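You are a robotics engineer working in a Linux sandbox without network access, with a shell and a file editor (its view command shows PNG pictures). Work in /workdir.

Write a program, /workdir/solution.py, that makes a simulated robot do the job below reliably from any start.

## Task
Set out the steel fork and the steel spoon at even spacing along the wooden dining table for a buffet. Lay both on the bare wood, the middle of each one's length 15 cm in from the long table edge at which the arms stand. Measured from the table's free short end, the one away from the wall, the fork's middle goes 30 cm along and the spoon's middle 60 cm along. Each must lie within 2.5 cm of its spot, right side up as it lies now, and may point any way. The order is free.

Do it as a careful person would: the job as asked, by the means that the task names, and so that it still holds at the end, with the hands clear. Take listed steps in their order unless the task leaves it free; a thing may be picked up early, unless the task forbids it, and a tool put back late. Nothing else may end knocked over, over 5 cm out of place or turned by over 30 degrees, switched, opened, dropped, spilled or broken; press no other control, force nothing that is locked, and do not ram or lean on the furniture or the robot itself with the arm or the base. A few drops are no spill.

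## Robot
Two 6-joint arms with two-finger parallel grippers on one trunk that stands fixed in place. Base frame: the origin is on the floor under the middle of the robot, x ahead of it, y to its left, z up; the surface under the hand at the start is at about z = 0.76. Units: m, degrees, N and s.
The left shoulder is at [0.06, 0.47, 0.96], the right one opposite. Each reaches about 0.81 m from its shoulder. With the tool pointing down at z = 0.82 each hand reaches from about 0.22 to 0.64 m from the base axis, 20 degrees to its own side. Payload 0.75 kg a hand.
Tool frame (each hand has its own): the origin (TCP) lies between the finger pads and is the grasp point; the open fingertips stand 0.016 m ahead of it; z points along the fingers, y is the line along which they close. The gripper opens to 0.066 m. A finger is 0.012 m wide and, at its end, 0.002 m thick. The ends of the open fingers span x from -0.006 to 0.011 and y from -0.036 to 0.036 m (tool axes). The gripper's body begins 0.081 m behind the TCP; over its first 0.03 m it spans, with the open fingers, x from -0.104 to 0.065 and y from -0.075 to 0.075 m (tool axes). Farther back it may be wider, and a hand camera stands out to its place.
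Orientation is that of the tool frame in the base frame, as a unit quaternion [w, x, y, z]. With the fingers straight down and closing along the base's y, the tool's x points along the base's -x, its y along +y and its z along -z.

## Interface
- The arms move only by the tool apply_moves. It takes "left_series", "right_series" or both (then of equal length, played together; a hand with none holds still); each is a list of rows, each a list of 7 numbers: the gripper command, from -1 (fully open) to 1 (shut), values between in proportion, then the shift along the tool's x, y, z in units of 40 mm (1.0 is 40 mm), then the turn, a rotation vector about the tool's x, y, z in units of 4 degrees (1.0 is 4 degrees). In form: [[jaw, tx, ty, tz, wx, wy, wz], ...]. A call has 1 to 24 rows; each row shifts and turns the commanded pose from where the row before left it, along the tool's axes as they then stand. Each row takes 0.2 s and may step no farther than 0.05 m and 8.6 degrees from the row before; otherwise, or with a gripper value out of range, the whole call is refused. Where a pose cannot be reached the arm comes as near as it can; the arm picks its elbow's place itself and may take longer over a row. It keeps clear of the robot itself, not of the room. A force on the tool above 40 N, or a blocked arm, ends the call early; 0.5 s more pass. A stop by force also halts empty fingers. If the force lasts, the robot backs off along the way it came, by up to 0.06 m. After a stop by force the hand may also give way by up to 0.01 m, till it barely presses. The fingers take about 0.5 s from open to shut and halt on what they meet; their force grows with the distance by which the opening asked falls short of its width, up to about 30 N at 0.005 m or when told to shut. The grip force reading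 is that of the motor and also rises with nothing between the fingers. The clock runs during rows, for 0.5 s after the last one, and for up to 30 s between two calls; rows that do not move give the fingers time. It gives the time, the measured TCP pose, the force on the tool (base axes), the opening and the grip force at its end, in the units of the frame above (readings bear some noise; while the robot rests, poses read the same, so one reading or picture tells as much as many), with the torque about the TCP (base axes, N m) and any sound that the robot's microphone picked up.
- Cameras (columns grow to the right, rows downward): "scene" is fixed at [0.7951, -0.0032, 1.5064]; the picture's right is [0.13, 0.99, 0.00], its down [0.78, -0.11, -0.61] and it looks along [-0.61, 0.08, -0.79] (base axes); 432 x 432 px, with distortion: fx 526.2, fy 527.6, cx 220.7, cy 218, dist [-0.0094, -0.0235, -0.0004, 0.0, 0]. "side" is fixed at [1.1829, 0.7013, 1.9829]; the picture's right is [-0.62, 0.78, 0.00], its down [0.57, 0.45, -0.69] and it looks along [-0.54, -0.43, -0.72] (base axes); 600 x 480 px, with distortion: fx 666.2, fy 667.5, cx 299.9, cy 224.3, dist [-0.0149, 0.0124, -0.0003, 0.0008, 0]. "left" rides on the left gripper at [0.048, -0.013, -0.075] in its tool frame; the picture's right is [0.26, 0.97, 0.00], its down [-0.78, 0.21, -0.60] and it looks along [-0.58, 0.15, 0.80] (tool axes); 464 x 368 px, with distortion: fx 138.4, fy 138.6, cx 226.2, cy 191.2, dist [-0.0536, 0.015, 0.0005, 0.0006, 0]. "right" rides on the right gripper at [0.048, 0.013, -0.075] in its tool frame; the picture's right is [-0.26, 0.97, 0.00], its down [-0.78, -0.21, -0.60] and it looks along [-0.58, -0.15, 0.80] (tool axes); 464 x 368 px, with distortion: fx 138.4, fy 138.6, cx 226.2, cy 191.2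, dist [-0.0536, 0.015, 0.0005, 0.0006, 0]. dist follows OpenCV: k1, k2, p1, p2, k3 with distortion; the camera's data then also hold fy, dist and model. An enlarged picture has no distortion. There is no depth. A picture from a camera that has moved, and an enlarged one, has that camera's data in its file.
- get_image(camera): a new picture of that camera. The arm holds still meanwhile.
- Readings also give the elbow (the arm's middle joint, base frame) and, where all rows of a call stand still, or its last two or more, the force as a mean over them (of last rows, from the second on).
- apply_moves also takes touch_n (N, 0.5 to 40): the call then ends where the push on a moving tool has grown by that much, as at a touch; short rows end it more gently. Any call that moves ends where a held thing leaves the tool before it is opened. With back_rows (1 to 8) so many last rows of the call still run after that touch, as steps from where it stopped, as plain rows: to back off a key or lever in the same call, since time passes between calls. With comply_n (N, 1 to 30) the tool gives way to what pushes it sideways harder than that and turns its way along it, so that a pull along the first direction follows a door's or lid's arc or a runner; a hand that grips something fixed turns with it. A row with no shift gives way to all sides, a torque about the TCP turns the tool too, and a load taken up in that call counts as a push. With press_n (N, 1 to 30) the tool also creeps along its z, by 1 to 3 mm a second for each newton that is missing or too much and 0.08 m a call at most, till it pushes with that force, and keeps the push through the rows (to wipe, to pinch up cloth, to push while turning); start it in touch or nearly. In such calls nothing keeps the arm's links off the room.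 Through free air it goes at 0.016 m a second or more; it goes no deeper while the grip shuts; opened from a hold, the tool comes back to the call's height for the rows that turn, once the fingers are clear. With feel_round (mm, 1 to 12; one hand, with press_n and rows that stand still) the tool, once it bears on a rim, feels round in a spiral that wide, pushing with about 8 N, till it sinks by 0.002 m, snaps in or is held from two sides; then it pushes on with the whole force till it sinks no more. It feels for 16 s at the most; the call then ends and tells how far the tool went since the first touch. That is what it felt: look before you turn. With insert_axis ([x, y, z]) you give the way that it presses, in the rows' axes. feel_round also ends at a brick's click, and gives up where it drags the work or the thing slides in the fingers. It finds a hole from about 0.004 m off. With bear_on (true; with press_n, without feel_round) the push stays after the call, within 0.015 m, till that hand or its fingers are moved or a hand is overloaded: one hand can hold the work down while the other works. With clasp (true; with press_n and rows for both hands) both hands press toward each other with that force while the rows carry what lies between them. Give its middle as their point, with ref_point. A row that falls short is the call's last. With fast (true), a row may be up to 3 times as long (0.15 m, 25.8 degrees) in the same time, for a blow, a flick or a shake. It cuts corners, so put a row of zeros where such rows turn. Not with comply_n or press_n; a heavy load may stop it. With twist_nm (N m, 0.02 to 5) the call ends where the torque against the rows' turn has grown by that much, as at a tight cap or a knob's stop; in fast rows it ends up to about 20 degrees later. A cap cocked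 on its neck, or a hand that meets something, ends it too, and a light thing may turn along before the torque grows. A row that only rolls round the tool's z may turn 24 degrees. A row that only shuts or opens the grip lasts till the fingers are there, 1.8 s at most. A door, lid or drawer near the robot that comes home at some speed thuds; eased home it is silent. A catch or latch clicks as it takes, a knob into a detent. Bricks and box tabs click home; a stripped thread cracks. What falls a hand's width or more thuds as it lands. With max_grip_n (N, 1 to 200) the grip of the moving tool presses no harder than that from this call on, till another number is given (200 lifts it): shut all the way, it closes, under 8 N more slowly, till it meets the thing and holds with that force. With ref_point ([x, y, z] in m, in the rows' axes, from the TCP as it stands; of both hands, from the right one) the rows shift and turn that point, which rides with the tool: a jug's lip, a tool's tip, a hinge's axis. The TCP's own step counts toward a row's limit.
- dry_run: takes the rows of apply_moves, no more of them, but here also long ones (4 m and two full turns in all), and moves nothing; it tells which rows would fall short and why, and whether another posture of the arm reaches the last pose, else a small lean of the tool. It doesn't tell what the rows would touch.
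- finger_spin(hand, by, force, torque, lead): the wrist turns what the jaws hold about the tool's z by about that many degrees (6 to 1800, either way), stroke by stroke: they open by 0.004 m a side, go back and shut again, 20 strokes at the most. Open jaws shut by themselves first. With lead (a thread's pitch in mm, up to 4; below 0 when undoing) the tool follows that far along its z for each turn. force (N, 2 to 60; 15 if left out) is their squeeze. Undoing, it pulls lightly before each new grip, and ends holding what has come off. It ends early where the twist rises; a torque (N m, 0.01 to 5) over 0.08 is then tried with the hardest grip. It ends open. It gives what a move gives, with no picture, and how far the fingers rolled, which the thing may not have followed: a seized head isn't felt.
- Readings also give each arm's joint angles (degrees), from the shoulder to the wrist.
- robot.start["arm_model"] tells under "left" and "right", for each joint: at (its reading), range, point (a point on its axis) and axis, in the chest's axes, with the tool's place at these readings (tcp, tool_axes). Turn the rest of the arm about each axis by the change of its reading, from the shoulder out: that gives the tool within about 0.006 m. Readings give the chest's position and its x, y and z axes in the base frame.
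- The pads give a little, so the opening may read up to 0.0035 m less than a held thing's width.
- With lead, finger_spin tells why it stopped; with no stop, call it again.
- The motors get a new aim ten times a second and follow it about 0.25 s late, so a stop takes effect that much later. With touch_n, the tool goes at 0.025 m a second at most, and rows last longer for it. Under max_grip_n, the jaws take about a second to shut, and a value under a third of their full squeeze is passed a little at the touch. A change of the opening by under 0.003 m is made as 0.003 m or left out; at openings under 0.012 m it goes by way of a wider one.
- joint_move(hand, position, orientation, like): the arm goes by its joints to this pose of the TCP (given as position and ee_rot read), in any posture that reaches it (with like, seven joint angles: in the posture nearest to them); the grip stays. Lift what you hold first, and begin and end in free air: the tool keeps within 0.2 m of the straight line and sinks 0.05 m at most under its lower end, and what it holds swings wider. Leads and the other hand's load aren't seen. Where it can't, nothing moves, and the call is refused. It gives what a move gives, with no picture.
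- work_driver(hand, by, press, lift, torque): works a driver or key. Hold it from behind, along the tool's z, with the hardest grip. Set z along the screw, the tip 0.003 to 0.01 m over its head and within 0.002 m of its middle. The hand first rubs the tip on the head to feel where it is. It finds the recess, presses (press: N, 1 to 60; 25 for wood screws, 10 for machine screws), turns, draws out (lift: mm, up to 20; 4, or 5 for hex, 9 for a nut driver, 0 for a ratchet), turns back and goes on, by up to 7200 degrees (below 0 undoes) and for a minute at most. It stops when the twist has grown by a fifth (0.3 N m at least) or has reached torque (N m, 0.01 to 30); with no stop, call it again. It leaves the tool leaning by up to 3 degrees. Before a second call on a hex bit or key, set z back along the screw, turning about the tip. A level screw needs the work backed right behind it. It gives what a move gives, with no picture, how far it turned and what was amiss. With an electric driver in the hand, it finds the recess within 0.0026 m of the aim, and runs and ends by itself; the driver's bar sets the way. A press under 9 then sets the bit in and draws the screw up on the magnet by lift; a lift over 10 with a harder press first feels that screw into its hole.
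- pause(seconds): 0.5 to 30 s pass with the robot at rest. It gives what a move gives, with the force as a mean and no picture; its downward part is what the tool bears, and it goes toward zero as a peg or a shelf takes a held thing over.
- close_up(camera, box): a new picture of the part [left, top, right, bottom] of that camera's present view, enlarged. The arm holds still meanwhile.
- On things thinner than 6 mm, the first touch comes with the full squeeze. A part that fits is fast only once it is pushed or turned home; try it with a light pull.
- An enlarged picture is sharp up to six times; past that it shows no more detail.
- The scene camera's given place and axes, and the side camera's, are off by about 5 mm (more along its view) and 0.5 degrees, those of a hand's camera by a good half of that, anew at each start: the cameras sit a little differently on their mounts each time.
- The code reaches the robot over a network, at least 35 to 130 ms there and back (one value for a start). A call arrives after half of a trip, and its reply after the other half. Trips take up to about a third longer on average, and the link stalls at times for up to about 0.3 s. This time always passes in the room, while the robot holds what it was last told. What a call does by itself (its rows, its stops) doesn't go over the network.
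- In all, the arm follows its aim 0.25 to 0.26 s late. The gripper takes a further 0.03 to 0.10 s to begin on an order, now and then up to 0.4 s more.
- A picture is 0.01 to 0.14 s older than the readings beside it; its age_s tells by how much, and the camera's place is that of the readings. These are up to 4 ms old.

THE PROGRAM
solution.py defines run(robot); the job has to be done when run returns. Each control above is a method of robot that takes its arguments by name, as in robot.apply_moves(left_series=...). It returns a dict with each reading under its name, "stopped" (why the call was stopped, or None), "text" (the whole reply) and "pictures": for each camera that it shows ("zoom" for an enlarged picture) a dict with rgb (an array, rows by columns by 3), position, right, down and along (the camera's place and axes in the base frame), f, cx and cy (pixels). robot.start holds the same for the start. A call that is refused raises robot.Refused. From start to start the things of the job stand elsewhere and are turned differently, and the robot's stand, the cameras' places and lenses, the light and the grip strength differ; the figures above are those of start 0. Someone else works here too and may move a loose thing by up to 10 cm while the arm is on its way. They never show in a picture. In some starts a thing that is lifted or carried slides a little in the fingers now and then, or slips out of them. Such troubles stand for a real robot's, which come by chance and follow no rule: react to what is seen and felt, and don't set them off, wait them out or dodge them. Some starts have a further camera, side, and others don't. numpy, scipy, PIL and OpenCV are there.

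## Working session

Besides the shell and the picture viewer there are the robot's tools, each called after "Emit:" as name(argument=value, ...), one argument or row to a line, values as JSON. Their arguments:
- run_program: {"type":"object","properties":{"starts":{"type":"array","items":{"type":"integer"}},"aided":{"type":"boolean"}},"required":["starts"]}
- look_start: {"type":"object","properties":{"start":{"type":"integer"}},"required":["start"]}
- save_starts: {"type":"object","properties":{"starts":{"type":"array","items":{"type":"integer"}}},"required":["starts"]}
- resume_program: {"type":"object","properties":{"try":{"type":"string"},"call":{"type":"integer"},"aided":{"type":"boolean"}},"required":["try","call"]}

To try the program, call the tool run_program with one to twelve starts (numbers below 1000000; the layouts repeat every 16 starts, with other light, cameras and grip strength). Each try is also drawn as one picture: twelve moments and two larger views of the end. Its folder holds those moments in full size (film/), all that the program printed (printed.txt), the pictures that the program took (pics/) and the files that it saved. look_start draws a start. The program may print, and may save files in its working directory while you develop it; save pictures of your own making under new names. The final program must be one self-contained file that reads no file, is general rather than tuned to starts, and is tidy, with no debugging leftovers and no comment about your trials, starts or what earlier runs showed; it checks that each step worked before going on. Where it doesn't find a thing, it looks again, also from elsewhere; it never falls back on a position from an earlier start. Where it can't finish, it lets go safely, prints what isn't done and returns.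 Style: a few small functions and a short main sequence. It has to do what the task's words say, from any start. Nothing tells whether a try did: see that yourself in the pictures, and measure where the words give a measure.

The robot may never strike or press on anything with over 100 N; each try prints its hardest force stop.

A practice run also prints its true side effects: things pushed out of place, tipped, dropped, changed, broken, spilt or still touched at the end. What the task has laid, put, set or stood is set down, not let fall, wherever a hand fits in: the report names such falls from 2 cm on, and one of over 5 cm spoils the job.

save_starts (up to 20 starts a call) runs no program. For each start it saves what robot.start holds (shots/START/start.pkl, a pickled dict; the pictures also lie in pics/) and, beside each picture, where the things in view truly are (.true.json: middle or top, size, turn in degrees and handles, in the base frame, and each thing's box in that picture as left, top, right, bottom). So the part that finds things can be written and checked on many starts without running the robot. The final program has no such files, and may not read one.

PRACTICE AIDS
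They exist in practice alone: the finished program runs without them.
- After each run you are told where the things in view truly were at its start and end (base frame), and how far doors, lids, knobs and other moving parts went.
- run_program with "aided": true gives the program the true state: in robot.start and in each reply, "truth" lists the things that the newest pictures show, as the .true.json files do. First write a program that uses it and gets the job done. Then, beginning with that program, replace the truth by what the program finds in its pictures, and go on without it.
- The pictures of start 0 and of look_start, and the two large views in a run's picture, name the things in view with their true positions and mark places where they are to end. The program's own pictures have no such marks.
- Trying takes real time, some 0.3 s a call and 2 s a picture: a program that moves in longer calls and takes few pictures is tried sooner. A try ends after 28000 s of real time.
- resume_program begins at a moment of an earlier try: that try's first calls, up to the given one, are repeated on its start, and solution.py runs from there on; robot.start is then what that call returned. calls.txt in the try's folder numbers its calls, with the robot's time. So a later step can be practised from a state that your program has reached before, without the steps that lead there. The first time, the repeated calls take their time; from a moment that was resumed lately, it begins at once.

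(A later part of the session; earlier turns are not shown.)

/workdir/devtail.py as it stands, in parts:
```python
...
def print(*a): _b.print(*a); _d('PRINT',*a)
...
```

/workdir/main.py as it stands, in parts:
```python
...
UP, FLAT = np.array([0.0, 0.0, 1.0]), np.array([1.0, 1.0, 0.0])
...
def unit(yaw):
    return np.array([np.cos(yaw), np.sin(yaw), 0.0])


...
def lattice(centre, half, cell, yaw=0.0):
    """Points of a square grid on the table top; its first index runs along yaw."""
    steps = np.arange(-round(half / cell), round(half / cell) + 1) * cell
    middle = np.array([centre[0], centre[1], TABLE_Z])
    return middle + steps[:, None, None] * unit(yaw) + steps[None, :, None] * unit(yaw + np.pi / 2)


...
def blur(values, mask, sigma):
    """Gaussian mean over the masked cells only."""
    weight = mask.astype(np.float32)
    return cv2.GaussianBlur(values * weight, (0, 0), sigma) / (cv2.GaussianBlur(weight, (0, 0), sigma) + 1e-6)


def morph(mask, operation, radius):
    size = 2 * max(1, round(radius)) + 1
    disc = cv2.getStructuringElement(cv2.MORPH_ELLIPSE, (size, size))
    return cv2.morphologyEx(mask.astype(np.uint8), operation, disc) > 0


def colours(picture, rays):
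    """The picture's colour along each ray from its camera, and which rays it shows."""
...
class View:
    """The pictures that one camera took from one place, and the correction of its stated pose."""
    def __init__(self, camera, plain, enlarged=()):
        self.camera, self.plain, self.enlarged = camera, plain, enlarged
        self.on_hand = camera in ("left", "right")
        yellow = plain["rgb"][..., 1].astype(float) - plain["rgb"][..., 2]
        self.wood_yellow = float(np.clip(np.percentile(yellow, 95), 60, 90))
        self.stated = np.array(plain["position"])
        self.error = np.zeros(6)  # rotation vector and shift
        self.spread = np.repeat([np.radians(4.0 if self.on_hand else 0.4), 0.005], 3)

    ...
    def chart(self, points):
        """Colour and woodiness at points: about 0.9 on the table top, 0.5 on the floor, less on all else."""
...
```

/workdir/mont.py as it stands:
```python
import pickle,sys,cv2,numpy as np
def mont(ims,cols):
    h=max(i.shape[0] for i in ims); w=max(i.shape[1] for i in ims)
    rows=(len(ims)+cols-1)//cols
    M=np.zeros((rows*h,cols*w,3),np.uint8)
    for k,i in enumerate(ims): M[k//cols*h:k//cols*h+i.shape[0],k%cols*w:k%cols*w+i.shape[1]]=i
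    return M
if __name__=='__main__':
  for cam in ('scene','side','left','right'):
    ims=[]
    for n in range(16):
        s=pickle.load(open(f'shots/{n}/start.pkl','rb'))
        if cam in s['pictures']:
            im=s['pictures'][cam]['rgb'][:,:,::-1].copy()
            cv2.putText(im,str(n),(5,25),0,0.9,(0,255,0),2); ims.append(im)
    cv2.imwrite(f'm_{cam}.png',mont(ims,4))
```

Emit:
save_starts(
  starts=[219,220,221,222,223,224,225,226,227,228,229,230,231,232,233,234,235,236,237,238],
)

```text
shots/219: start.pkl, pics/000_scene.true.json, pics/000_right.true.json, pics/000_left.true.json, pics/000_side.true.json
shots/220: start.pkl, pics/000_scene.true.json, pics/000_right.true.json, pics/000_left.true.json, pics/000_side.true.json
shots/221: start.pkl, pics/000_scene.true.json, pics/000_right.true.json, pics/000_left.true.json, pics/000_side.true.json
shots/222: start.pkl, pics/000_scene.true.json, pics/000_right.true.json, pics/000_left.true.json, pics/000_side.true.json
shots/223: start.pkl, pics/000_scene.true.json, pics/000_right.true.json, pics/000_left.true.json, pics/000_side.true.json
shots/224: start.pkl, pics/000_scene.true.json, pics/000_right.true.json, pics/000_left.true.json, pics/000_side.true.json
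shots/225: start.pkl, pics/000_scene.true.json, pics/000_right.true.json, pics/000_left.true.json, pics/000_side.true.json
shots/226: start.pkl, pics/000_scene.true.json, pics/000_right.true.json, pics/000_left.true.json, pics/000_side.true.json
shots/227: start.pkl, pics/000_scene.true.json, pics/000_right.true.json, pics/000_left.true.json, pics/000_side.true.json
shots/228: start.pkl, pics/000_scene.true.json, pics/000_right.true.json, pics/000_left.true.json, pics/000_side.true.json
shots/229: start.pkl, pics/000_scene.true.json, pics/000_right.true.json, pics/000_left.true.json, pics/000_side.true.json
shots/230: start.pkl, pics/000_scene.true.json, pics/000_right.true.json, pics/000_left.true.json, pics/000_side.true.json
shots/231: start.pkl, pics/000_scene.true.json, pics/000_right.true.json, pics/000_left.true.json, pics/000_side.true.json
shots/232: start.pkl, pics/000_scene.true.json, pics/000_right.true.json, pics/000_left.true.json, pics/000_side.true.json
shots/233: start.pkl, pics/000_scene.true.json, pics/000_right.true.json, pics/000_left.true.json, pics/000_side.true.json
shots/234: start.pkl, pics/000_scene.true.json, pics/000_right.true.json, pics/000_left.true.json, pics/000_side.true.json
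shots/235: start.pkl, pics/000_scene.true.json, pics/000_right.true.json, pics/000_left.true.json, pics/000_side.true.json
shots/236: start.pkl, pics/000_scene.true.json, pics/000_right.true.json, pics/000_left.true.json, pics/000_side.true.json
shots/237: start.pkl, pics/000_scene.true.json, pics/000_right.true.json, pics/000_left.true.json, pics/000_side.true.json
shots/238: start.pkl, pics/000_scene.true.json, pics/000_right.true.json, pics/000_left.true.json, pics/000_side.true.json
```

Emit:
save_starts(
  starts=[239,240,241,242,243,244,245,246,247,248,249,250,251,252,253,254,255,256,257,258],
)

```text
shots/239: start.pkl, pics/000_scene.true.json, pics/000_right.true.json, pics/000_left.true.json, pics/000_side.true.json
shots/240: start.pkl, pics/000_scene.true.json, pics/000_right.true.json, pics/000_left.true.json, pics/000_side.true.json
shots/241: start.pkl, pics/000_scene.true.json, pics/000_right.true.json, pics/000_left.true.json, pics/000_side.true.json
shots/242: start.pkl, pics/000_scene.true.json, pics/000_right.true.json, pics/000_left.true.json, pics/000_side.true.json
shots/243: start.pkl, pics/000_scene.true.json, pics/000_right.true.json, pics/000_left.true.json, pics/000_side.true.json
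shots/244: start.pkl, pics/000_scene.true.json, pics/000_right.true.json, pics/000_left.true.json, pics/000_side.true.json
shots/245: start.pkl, pics/000_scene.true.json, pics/000_right.true.json, pics/000_left.true.json, pics/000_side.true.json
shots/246: start.pkl, pics/000_scene.true.json, pics/000_right.true.json, pics/000_left.true.json, pics/000_side.true.json
shots/247: start.pkl, pics/000_scene.true.json, pics/000_right.true.json, pics/000_left.true.json, pics/000_side.true.json
shots/248: start.pkl, pics/000_scene.true.json, pics/000_right.true.json, pics/000_left.true.json, pics/000_side.true.json
shots/249: start.pkl, pics/000_scene.true.json, pics/000_right.true.json, pics/000_left.true.json, pics/000_side.true.json
shots/250: start.pkl, pics/000_scene.true.json, pics/000_right.true.json, pics/000_left.true.json, pics/000_side.true.json
shots/251: start.pkl, pics/000_scene.true.json, pics/000_right.true.json, pics/000_left.true.json, pics/000_side.true.json
shots/252: start.pkl, pics/000_scene.true.json, pics/000_right.true.json, pics/000_left.true.json, pics/000_side.true.json
shots/253: start.pkl, pics/000_scene.true.json, pics/000_right.true.json, pics/000_left.true.json, pics/000_side.true.json
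shots/254: start.pkl, pics/000_scene.true.json, pics/000_right.true.json, pics/000_left.true.json, pics/000_side.true.json
shots/255: start.pkl, pics/000_scene.true.json, pics/000_right.true.json, pics/000_left.true.json, pics/000_side.true.json
shots/256: start.pkl, pics/000_scene.true.json, pics/000_right.true.json, pics/000_left.true.json, pics/000_side.true.json
shots/257: start.pkl, pics/000_scene.true.json, pics/000_right.true.json, pics/000_left.true.json, pics/000_side.true.json
shots/258: start.pkl, pics/000_scene.true.json, pics/000_right.true.json, pics/000_left.true.json, pics/000_side.true.json
```

Emit:
save_starts(
  starts=[259,260,261,262,263,264,265,266,267,268,269,270,271,272,273,274,275,276,277,278],
)

```text
shots/259: start.pkl, pics/000_scene.true.json, pics/000_right.true.json, pics/000_left.true.json, pics/000_side.true.json
shots/260: start.pkl, pics/000_scene.true.json, pics/000_right.true.json, pics/000_left.true.json, pics/000_side.true.json
shots/261: start.pkl, pics/000_scene.true.json, pics/000_right.true.json, pics/000_left.true.json, pics/000_side.true.json
shots/262: start.pkl, pics/000_scene.true.json, pics/000_right.true.json, pics/000_left.true.json, pics/000_side.true.json
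shots/263: start.pkl, pics/000_scene.true.json, pics/000_right.true.json, pics/000_left.true.json, pics/000_side.true.json
shots/264: start.pkl, pics/000_scene.true.json, pics/000_right.true.json, pics/000_left.true.json, pics/000_side.true.json
shots/265: start.pkl, pics/000_scene.true.json, pics/000_right.true.json, pics/000_left.true.json, pics/000_side.true.json
shots/266: start.pkl, pics/000_scene.true.json, pics/000_right.true.json, pics/000_left.true.json, pics/000_side.true.json
shots/267: start.pkl, pics/000_scene.true.json, pics/000_right.true.json, pics/000_left.true.json, pics/000_side.true.json
shots/268: start.pkl, pics/000_scene.true.json, pics/000_right.true.json, pics/000_left.true.json, pics/000_side.true.json
shots/269: start.pkl, pics/000_scene.true.json, pics/000_right.true.json, pics/000_left.true.json, pics/000_side.true.json
shots/270: start.pkl, pics/000_scene.true.json, pics/000_right.true.json, pics/000_left.true.json, pics/000_side.true.json
shots/271: start.pkl, pics/000_scene.true.json, pics/000_right.true.json, pics/000_left.true.json, pics/000_side.true.json
shots/272: start.pkl, pics/000_scene.true.json, pics/000_right.true.json, pics/000_left.true.json, pics/000_side.true.json
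shots/273: start.pkl, pics/000_scene.true.json, pics/000_right.true.json, pics/000_left.true.json, pics/000_side.true.json
shots/274: start.pkl, pics/000_scene.true.json, pics/000_right.true.json, pics/000_left.true.json, pics/000_side.true.json
shots/275: start.pkl, pics/000_scene.true.json, pics/000_right.true.json, pics/000_left.true.json, pics/000_side.true.json
shots/276: start.pkl, pics/000_scene.true.json, pics/000_right.true.json, pics/000_left.true.json, pics/000_side.true.json
shots/277: start.pkl, pics/000_scene.true.json, pics/000_right.true.json, pics/000_left.true.json, pics/000_side.true.json
shots/278: start.pkl, pics/000_scene.true.json, pics/000_right.true.json, pics/000_left.true.json, pics/000_side.true.json
```

```bash
cd /workdir && cat > lib.py <<'EOF'
import json,os,pickle,sys,glob,time,numpy as np,cv2
from main import *
import main
from mont import mont
np.set_printoptions(precision=2,suppress=True,linewidth=200)
def frame(n):
    T={t['name']:t for t in json.load(open(f'shots/{n%16}/pics/000_scene.true.json'))['things']}
    tb=T['dining table']; al=unit(np.radians(tb['yaw'])); inn=np.cross([0,0,1],al); corner=np.array(tb['top'])-0.67*al-0.45*inn
    return T,corner,al,inn
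def shots():
    for n in sorted(map(int,os.listdir('shots'))): yield n,pickle.load(open(f'shots/{n}/start.pkl','rb'))['pictures']
EOF
cat > t17.py <<'EOF'
from lib import *
R=[]
for n,P in shots():
    T,corner,al,inn=frame(n)
    pts=lattice(corner+0.4*al+0.2*inn,0.7,0.005); a=(pts-corner)@al; i=(pts-corner)@inn
    for c,p in P.items():
        rgb,sh=colours(p,pts-p['position'])
        top=sh&(rgb[...,0]>100)&(a>0.04)&(a<0.75)&(i>0.04)&(i<0.4)
        if top.sum()<500 or (n%16==5 and c=='right'): continue
        m=np.median(rgb[top],0); R.append((n,c,m[0],m[1]/m[0],m[2]/m[0],(p['rgb'][...,0]>253).mean(),p['rgb']))
A=np.array([r[2:6] for r in R]); print(len(A)); print(np.percentile(A,[0,1,5,50,95,99,100],axis=0).T)
ims=[]
for k,sg in ((0,1),(0,-1),(1,1),(1,-1),(2,1),(2,-1)):
    for j in np.argsort(sg*A[:,k])[:5]:
        im=cv2.resize(R[j][6][:,:,::-1],(300,250)); cv2.putText(im,'%d %s %.0f %.2f %.2f'%R[j][:5],(3,15),0,0.55,(0,255,0),2); ims.append(im)
cv2.imwrite('v.png',mont(ims,5))
EOF
python3 t17.py
```

```text
513
[[160.   171.   181.   207.   244.   254.   254.  ]
 [  0.54   0.66   0.68   0.71   0.76   0.79   0.84]
 [  0.22   0.32   0.35   0.4    0.45   0.5    0.58]
 [  0.     0.     0.     0.     0.11   0.21   0.3 ]]
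```

View /workdir/v.png

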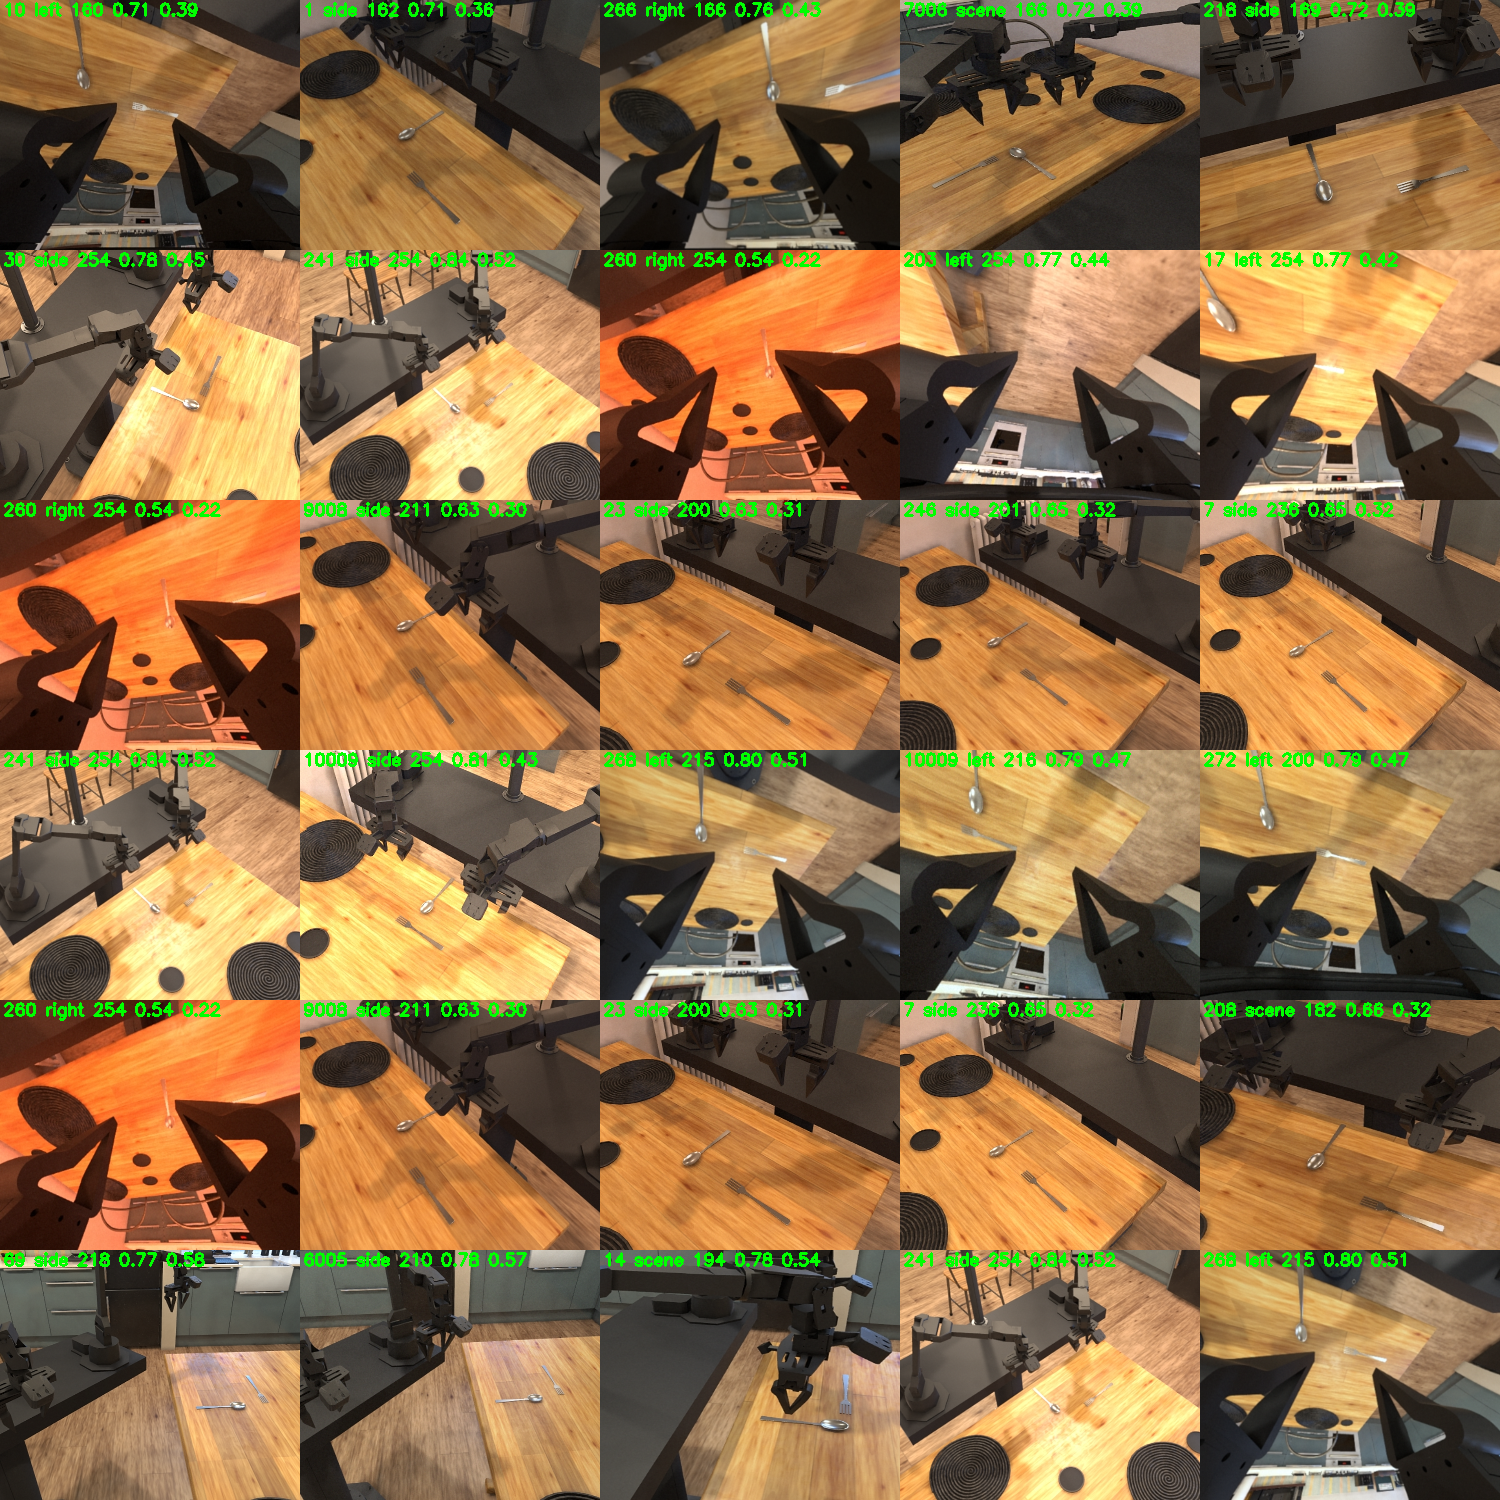

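```bash
cd /workdir && cat > t18.py <<'EOF'
from lib import *
R=[]
for n in sorted(map(int,os.listdir('shots'))):
    s=pickle.load(open(f'shots/{n}/start.pkl','rb'))
    R.append(np.r_[n,s['left_position'],s['right_position'],len(s['pictures']),s['left_ee_rot'],s['chest position']])
R=np.array(R); print(np.percentile(R,[0,5,50,95,100],axis=0)); print(R[R[:,0]==203])
ims=[]
for n in (61,260,203):
    P=pickle.load(open(f'shots/{n}/start.pkl','rb'))['pictures']
    ims+=[cv2.resize(P[c]['rgb'][:,:,::-1],(464,368)) for c in ('scene','side','left','right')]
cv2.imwrite('v.png',mont(ims,4))
print({k:v for k,v in P['left'].items() if k!='rgb'})
EOF
python3 t18.py
```

```text
[[    0.       0.17     0.11     0.94     0.28    -0.22     0.92     4.      -0.01    -0.       1.      -0.01    -0.      -0.       0.96]
 [    6.5      0.31     0.12     0.95     0.29    -0.19     0.92     4.      -0.01     0.       1.      -0.      -0.      -0.       0.96]
 [  229.       0.36     0.18     1.       0.34    -0.13     0.98     4.      -0.       0.       1.       0.       0.       0.       0.96]
 [ 9508.5      0.43     0.6      1.04     0.41     0.02     1.04     4.      -0.       0.       1.       0.01     0.       0.       0.96]
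 [16015.       0.47     0.81     1.05     0.43     0.05     1.05     4.      -0.       0.       1.       0.01     0.       0.       0.96]]
[[203.     0.31   0.74   1.01   0.28  -0.07   1.05   4.    -0.01   0.     1.    -0.01   0.    -0.     0.96]]
{'position': array([0.26, 0.72, 1.09]), 'right': array([-0.26,  0.97, -0.02]), 'down': array([0.79, 0.22, 0.57]), 'along': array([ 0.56,  0.13, -0.82]), 'f': 138.4, 'cx': 226.2, 'cy': 191.2, 'fy': 138.6, 'dist': array([-0.05,  0.01,  0.  ,  0.  ,  0.  ]), 'model': 'radial', 'age_s': 0.038}
```

View /workdir/v.png

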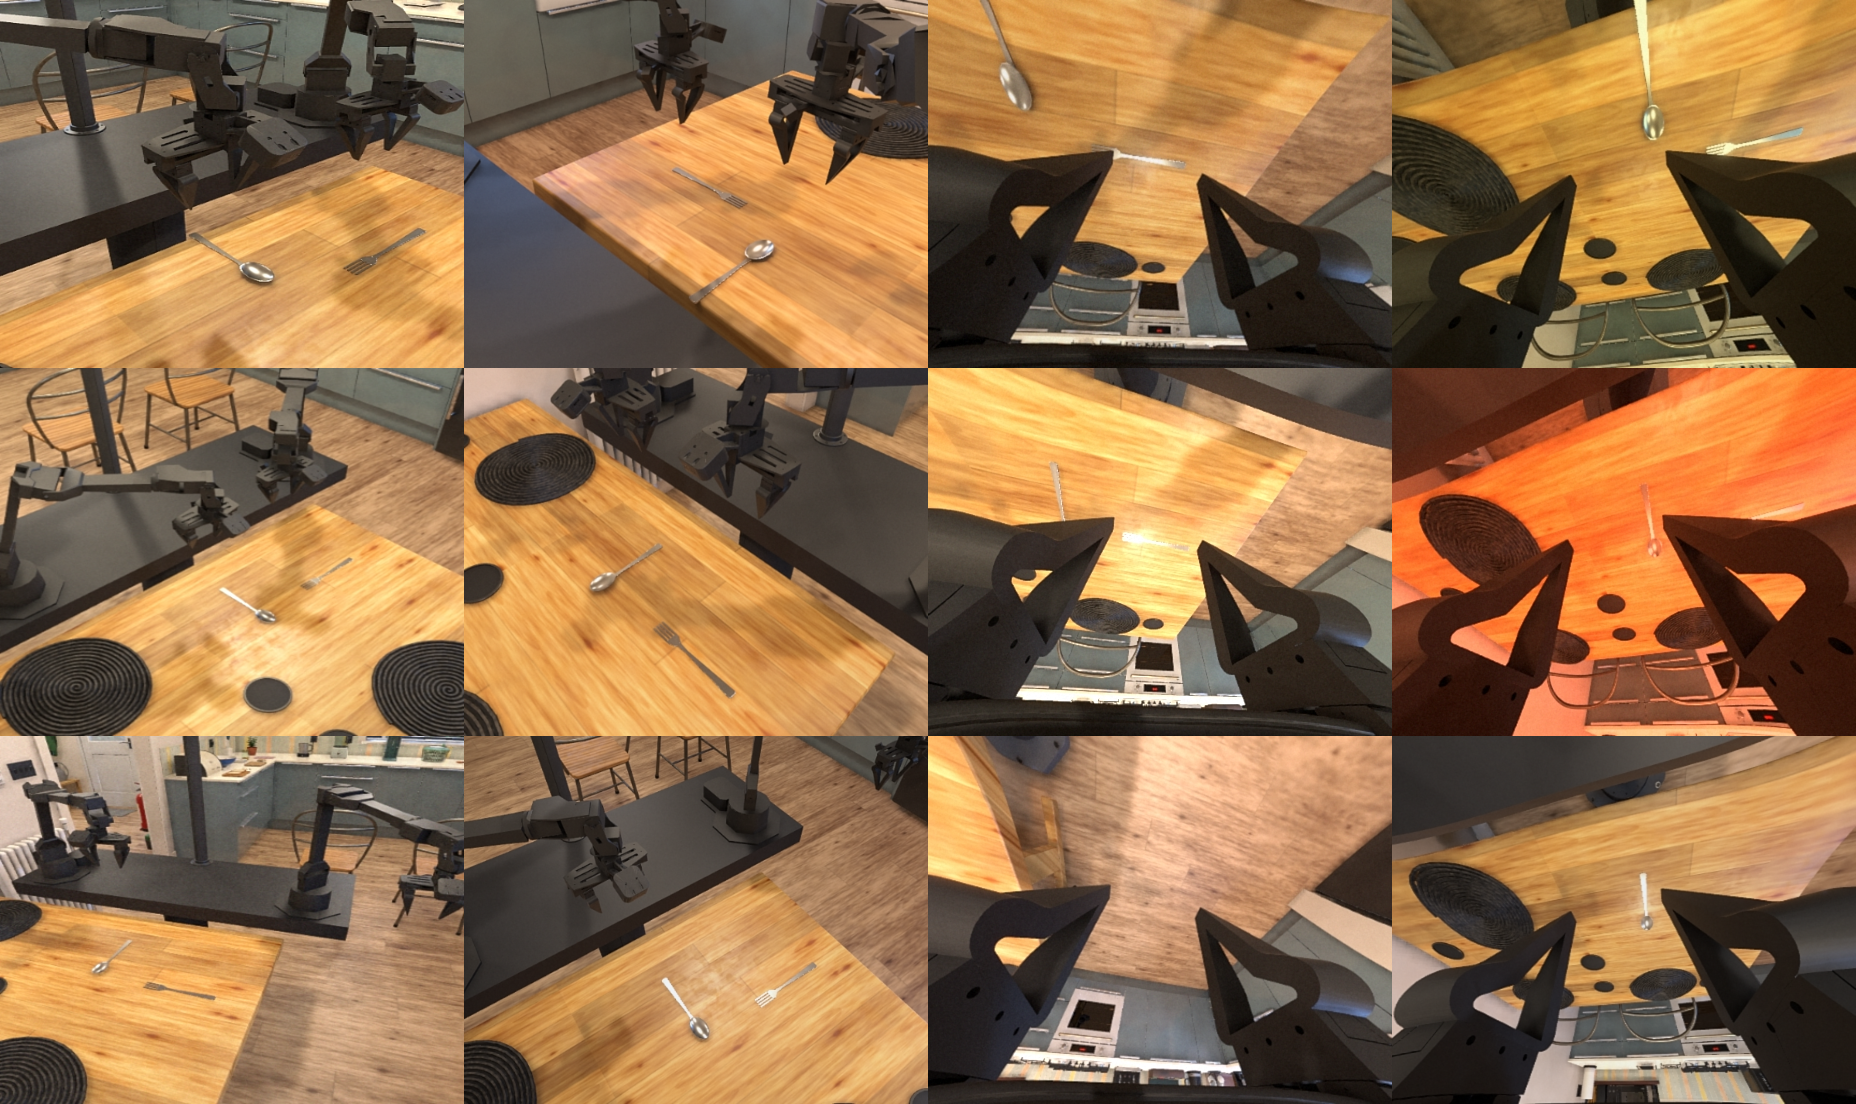

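```bash
cd /workdir && cat > t19.py <<'EOF'
from lib import *
def woodcol(p,q):
    px=cv2.blur(p['rgb'].astype('f4'),(5,5)).reshape(-1,3); y=px[:,1]-px[:,2]
    return np.median(px[y>=np.percentile(y,q)],0)
D=[]
for n,P in shots():
    T,corner,al,inn=frame(n)
    for c,p in P.items(): D.append((n,c,p,T,corner,al,inn,woodcol(p,95)))
W=np.array([d[-1] for d in D]); print(np.median(W,0))
fo=np.array([d[0]%16==5 and d[1]=='right' for d in D])
print('yellow floor-only',np.sort(W[fo,1]-W[fo,2])); print('others',[(d[0],d[1],int(d[-1][1]-d[-1][2])) for d,f in zip(D,fo) if not f and d[-1][1]-d[-1][2]<60])
W0=np.median(W,0)
for mode in ('old','new'):
    R=[];K=[]
    for (n,c,p,T,corner,al,inn,w),f in zip(D,fo):
        if f: continue
        pts=lattice(corner+0.4*al+0.2*inn,0.7,0.006); a=(pts-corner)@al; i=(pts-corner)@inn
        v=View(c,p); rgb,y=v.chart(pts)
        if mode=='new':
            rgb=rgb*np.float32(W0/w); y=(rgb[...,1]-rgb[...,2])/np.sqrt(0.3*(W0[1]-W0[2])*(rgb[...,0]+30))
        lit=morph(rgb[...,0]>85,cv2.MORPH_ERODE,3); m=0.06 if v.on_hand else 0.03
        for t in (T.get('fork'),T.get('spoon')):
            d=pts-t['centre']; u=unit(np.radians(t['yaw'])); lit&=~((abs(d@u)<0.09+m)&(abs(d@np.cross(UP,u))<0.01+m))
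        top=lit&(a>m)&(a<0.72)&(i>m)&(i<0.38); fl=lit&(a<-0.12)&(a>-0.3)&(i>0)&(i<0.6)
        g=lambda m,p: np.percentile(y[m],p) if m.sum()>300 else np.full(len(p),np.nan)
        R.append(np.r_[g(top,[10,50]),g(fl,[50,90])]); K.append((n,c))
    R=np.array(R); print(mode,'top10 top50 floor50 floor90'); print(np.nanpercentile(R,[0,1,10,50,90,99,100],axis=0).T)
    print([(K[j],R[j]) for j in range(len(K)) if R[j,1]<0.75 or R[j,2]>0.63 or K[j] in((61,'right'),(260,'right'))])
EOF
python3 t19.py
```

```text
[230.52 165.55  87.5 ]
yellow floor-only [42.46 42.92 43.76 45.96 48.44 52.64 55.08 56.24 59.76 60.96 64.36]
others []
old top10 top50 floor50 floor90
[[0.05 0.4  0.62 0.78 0.82 0.87 0.96]
 [0.53 0.76 0.87 0.9  0.94 0.99 1.12]
 [0.23 0.45 0.47 0.51 0.55 0.58 0.6 ]
 [0.48 0.48 0.51 0.54 0.58 0.62 0.63]]
[((14, 'scene'), array([0.43, 0.7 ,  nan,  nan])), ((31, 'side'), array([0.54, 0.74, 0.47, 0.52])), ((61, 'right'), array([0.96, 1.09,  nan,  nan])), ((69, 'side'), array([0.05, 0.53, 0.23, 0.52])), ((260, 'right'), array([0.76, 0.93,  nan,  nan])), ((277, 'side'), array([0.3 , 0.74,  nan,  nan])), ((6005, 'side'), array([0.29, 0.64, 0.5 , 0.56]))]
new top10 top50 floor50 floor90
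[[0.29 0.47 0.63 0.76 0.8  0.85 0.87]
 [0.66 0.78 0.84 0.88 0.91 0.95 0.98]
 [0.39 0.41 0.44 0.5  0.56 0.6  0.63]
 [0.42 0.44 0.47 0.54 0.6  0.64 0.66]]
[((14, 'scene'), array([0.55, 0.73,  nan,  nan])), ((61, 'right'), array([0.79, 0.92,  nan,  nan])), ((69, 'side'), array([0.29, 0.66, 0.61, 0.63])), ((260, 'scene'), array([0.82, 0.93, 0.63, 0.66])), ((260, 'right'), array([0.71, 0.88,  nan,  nan]))]
```

```bash
cd /workdir && sed -n 18,50p runs/011_start54/dbg.txt | cut -c1-220; sed -n 1,200p runs/011_start54/calls.txt | sed -n 44,75p | cut -c1-200
```

```text
    right t 28.4 [ 0.408 -0.105  0.922] err [ 0. -1.  2.] lean 0 F [-13.7, -14.4, -3.7] w 0.066 0.0 
align 0.9s (362, [('right', array([-0.8, -1. , -1.1]), array([ 1., -1., -3.]))])
find_items 1.0s {'spoon': (np.float64(0.93), array([ 0.42 , -0.105]), 360)}
    right t 31.5 [ 0.41  -0.102  0.833] err [0. 3. 8.] lean 2 F [2.1, 2.5, 6.1] w 0.066 0.1 
align 1.7s (186, [('right', array([-0.5, -0.9, -0.6]), array([ 0., -2., -2.]))])
find_items 5.5s {'spoon': (np.float64(0.93), array([ 0.421, -0.105]), 360)}
    right t 34.6 [ 0.417 -0.103  0.801] err [-3. -1.  4.] lean 0 F [-12.3, -12.4, 3.6] w 0.036 0.1 
    right t 36.0 [ 0.42  -0.102  0.784] err [-1. -0.  5.] lean 1 F [-7.6, -7.8, 4.1] w 0.036 0.2 
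    right t 36.8 [ 0.419 -0.102  0.781] err [-1. -0.  4.] lean 0 F [-10.4, -10.8, 4.4] w 0.036 0.0 
    right t 37.6 [ 0.42  -0.102  0.779] err [-0. -0.  6.] lean 0 F [-8.6, -7.7, 5.1] w 0.036 0.0 
    right t 38.4 [ 0.42  -0.102  0.776] err [-0. -0.  6.] lean 0 F [-12.7, -12.0, 6.3] w 0.036 0.1 
    right t 39.2 [ 0.42  -0.102  0.776] err [0. 0. 9.] lean 0 F [-6.0, -5.6, 11.1] w 0.0354 0.0 
    right t 40.0 [ 0.42  -0.102  0.776] err [ 0.  0. 12.] lean 0 F [-9.3, -9.2, 14.2] w 0.035 0.1 
    right t 40.8 [ 0.42  -0.102  0.776] err [0. 0. 7.] lean 0 F [-5.4, -5.6, 9.5] w 0.035 0.1 
    right t 41.8 [ 0.421 -0.1    0.776] err [1. 2. 7.] lean 1 F [-0.8, 0.7, 7.3] w 0.0129 29.7 
    right t 43.2 [ 0.414 -0.108  0.798] err [ -6.  -6. -19.] lean 2 F [-0.9, 0.3, -8.3] w 0.0139 0.1 
PRINT Looking again: the spoon slipped as it was lifted.
    left t 44.1 [0.299 0.421 1.1  ] err [0. 0. 0.] lean 1 F [-2.0, 0.3, -1.8] w 0.066 0.1 FAIL stopped in row 1 (right hand): the held thing left the tool; the commanded pose is now the
    left t 45.0 [0.299 0.421 1.1  ] err [0. 0. 0.] lean 1 F [-1.6, 1.3, -1.2] w 0.066 0.0 
    right t 46.0 [ 0.415 -0.108  0.799] err [ -6.  -6. -18.] lean 2 F [0.0, -0.1, -0.1] w 0.036 0.0 
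    right t 47.0 [ 0.411 -0.111  0.802] err [ -9.  -9. -36.] lean 4 F [-1.3, -0.4, -8.6] w 0.036 0.0 
    left t 47.7 [0.299 0.42  1.1  ] err [-1.  0.  0.] lean 0 F [0.1, 1.5, 1.9] w 0.066 0.2 
    right t 51.0 [ 0.304 -0.418  1.085] err [  4.   2. -15.] lean 1 F [1.5, 1.1, -7.7] w 0.066 0.0 
find_items 1.9s {'fork': (np.float64(0.9), array([0.5  , 0.157]), 270), 'spoon': (np.float64(0.88), array([ 0.408, -0.11 ]), 359)}
plan 0.0s ('spoon', 'right', array([ 0.348, -0.181,  0.76 ]))
    right t 56.0 [ 0.396 -0.116  0.907] err [ -2.  -6. -13.] lean 1 F [-11.3, -13.5, -2.0] w 0.066 0.2 
align 1.8s (325, [('right', array([-0.9, -1. , -1. ]), array([ 1., -0., -3.]))])
find_items 1.5s {'spoon': (np.float64(0.94), array([ 0.411, -0.11 ]), 359)}
    right t 59.0 [ 0.398 -0.113  0.817] err [-3. -3. -8.] lean 1 F [2.9, 2.4, 5.5] w 0.066 0.2 
align 2.3s (165, [('right', array([-0.8, -1. , -0.6]), array([ 0., -1., -3.]))])
find_items 3.6s {'spoon': (np.float64(0.93), array([ 0.412, -0.11 ]), 359)}
    right t 61.4 [ 0.402 -0.116  0.786] err [ -9.  -8. -13.] lean 2 F [-11.3, -11.3, 4.7] w 0.036 0.0 
    right t 62.8 [ 0.404 -0.114  0.776] err [-7. -6. -4.] lean 2 F [-17.7, -16.4, 18.7] w 0.0343 0.2 
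44 31.5 s apply_moves
45 31.6 s get_image
46 31.7 s close_up
47 34.6 s apply_moves
48 36.0 s apply_moves
49 36.8 s apply_moves
50 37.6 s apply_moves
51 38.4 s apply_moves
52 39.2 s apply_moves
53 40.0 s apply_moves
54 40.8 s apply_moves
55 41.8 s apply_moves
56 43.2 s apply_moves
57 44.1 s apply_moves
58 45.0 s apply_moves
59 46.0 s apply_moves
60 47.0 s apply_moves
61 47.7 s apply_moves
62 51.0 s apply_moves
63 51.0 s get_image
64 51.1 s close_up
65 51.2 s close_up
66 51.3 s close_up
67 51.4 s close_up
68 51.5 s get_image
69 51.6 s close_up
70 51.7 s close_up
71 51.8 s close_up
72 51.9 s close_up
73 56.0 s apply_moves
74 56.1 s get_image
75 56.2 s close_up
```

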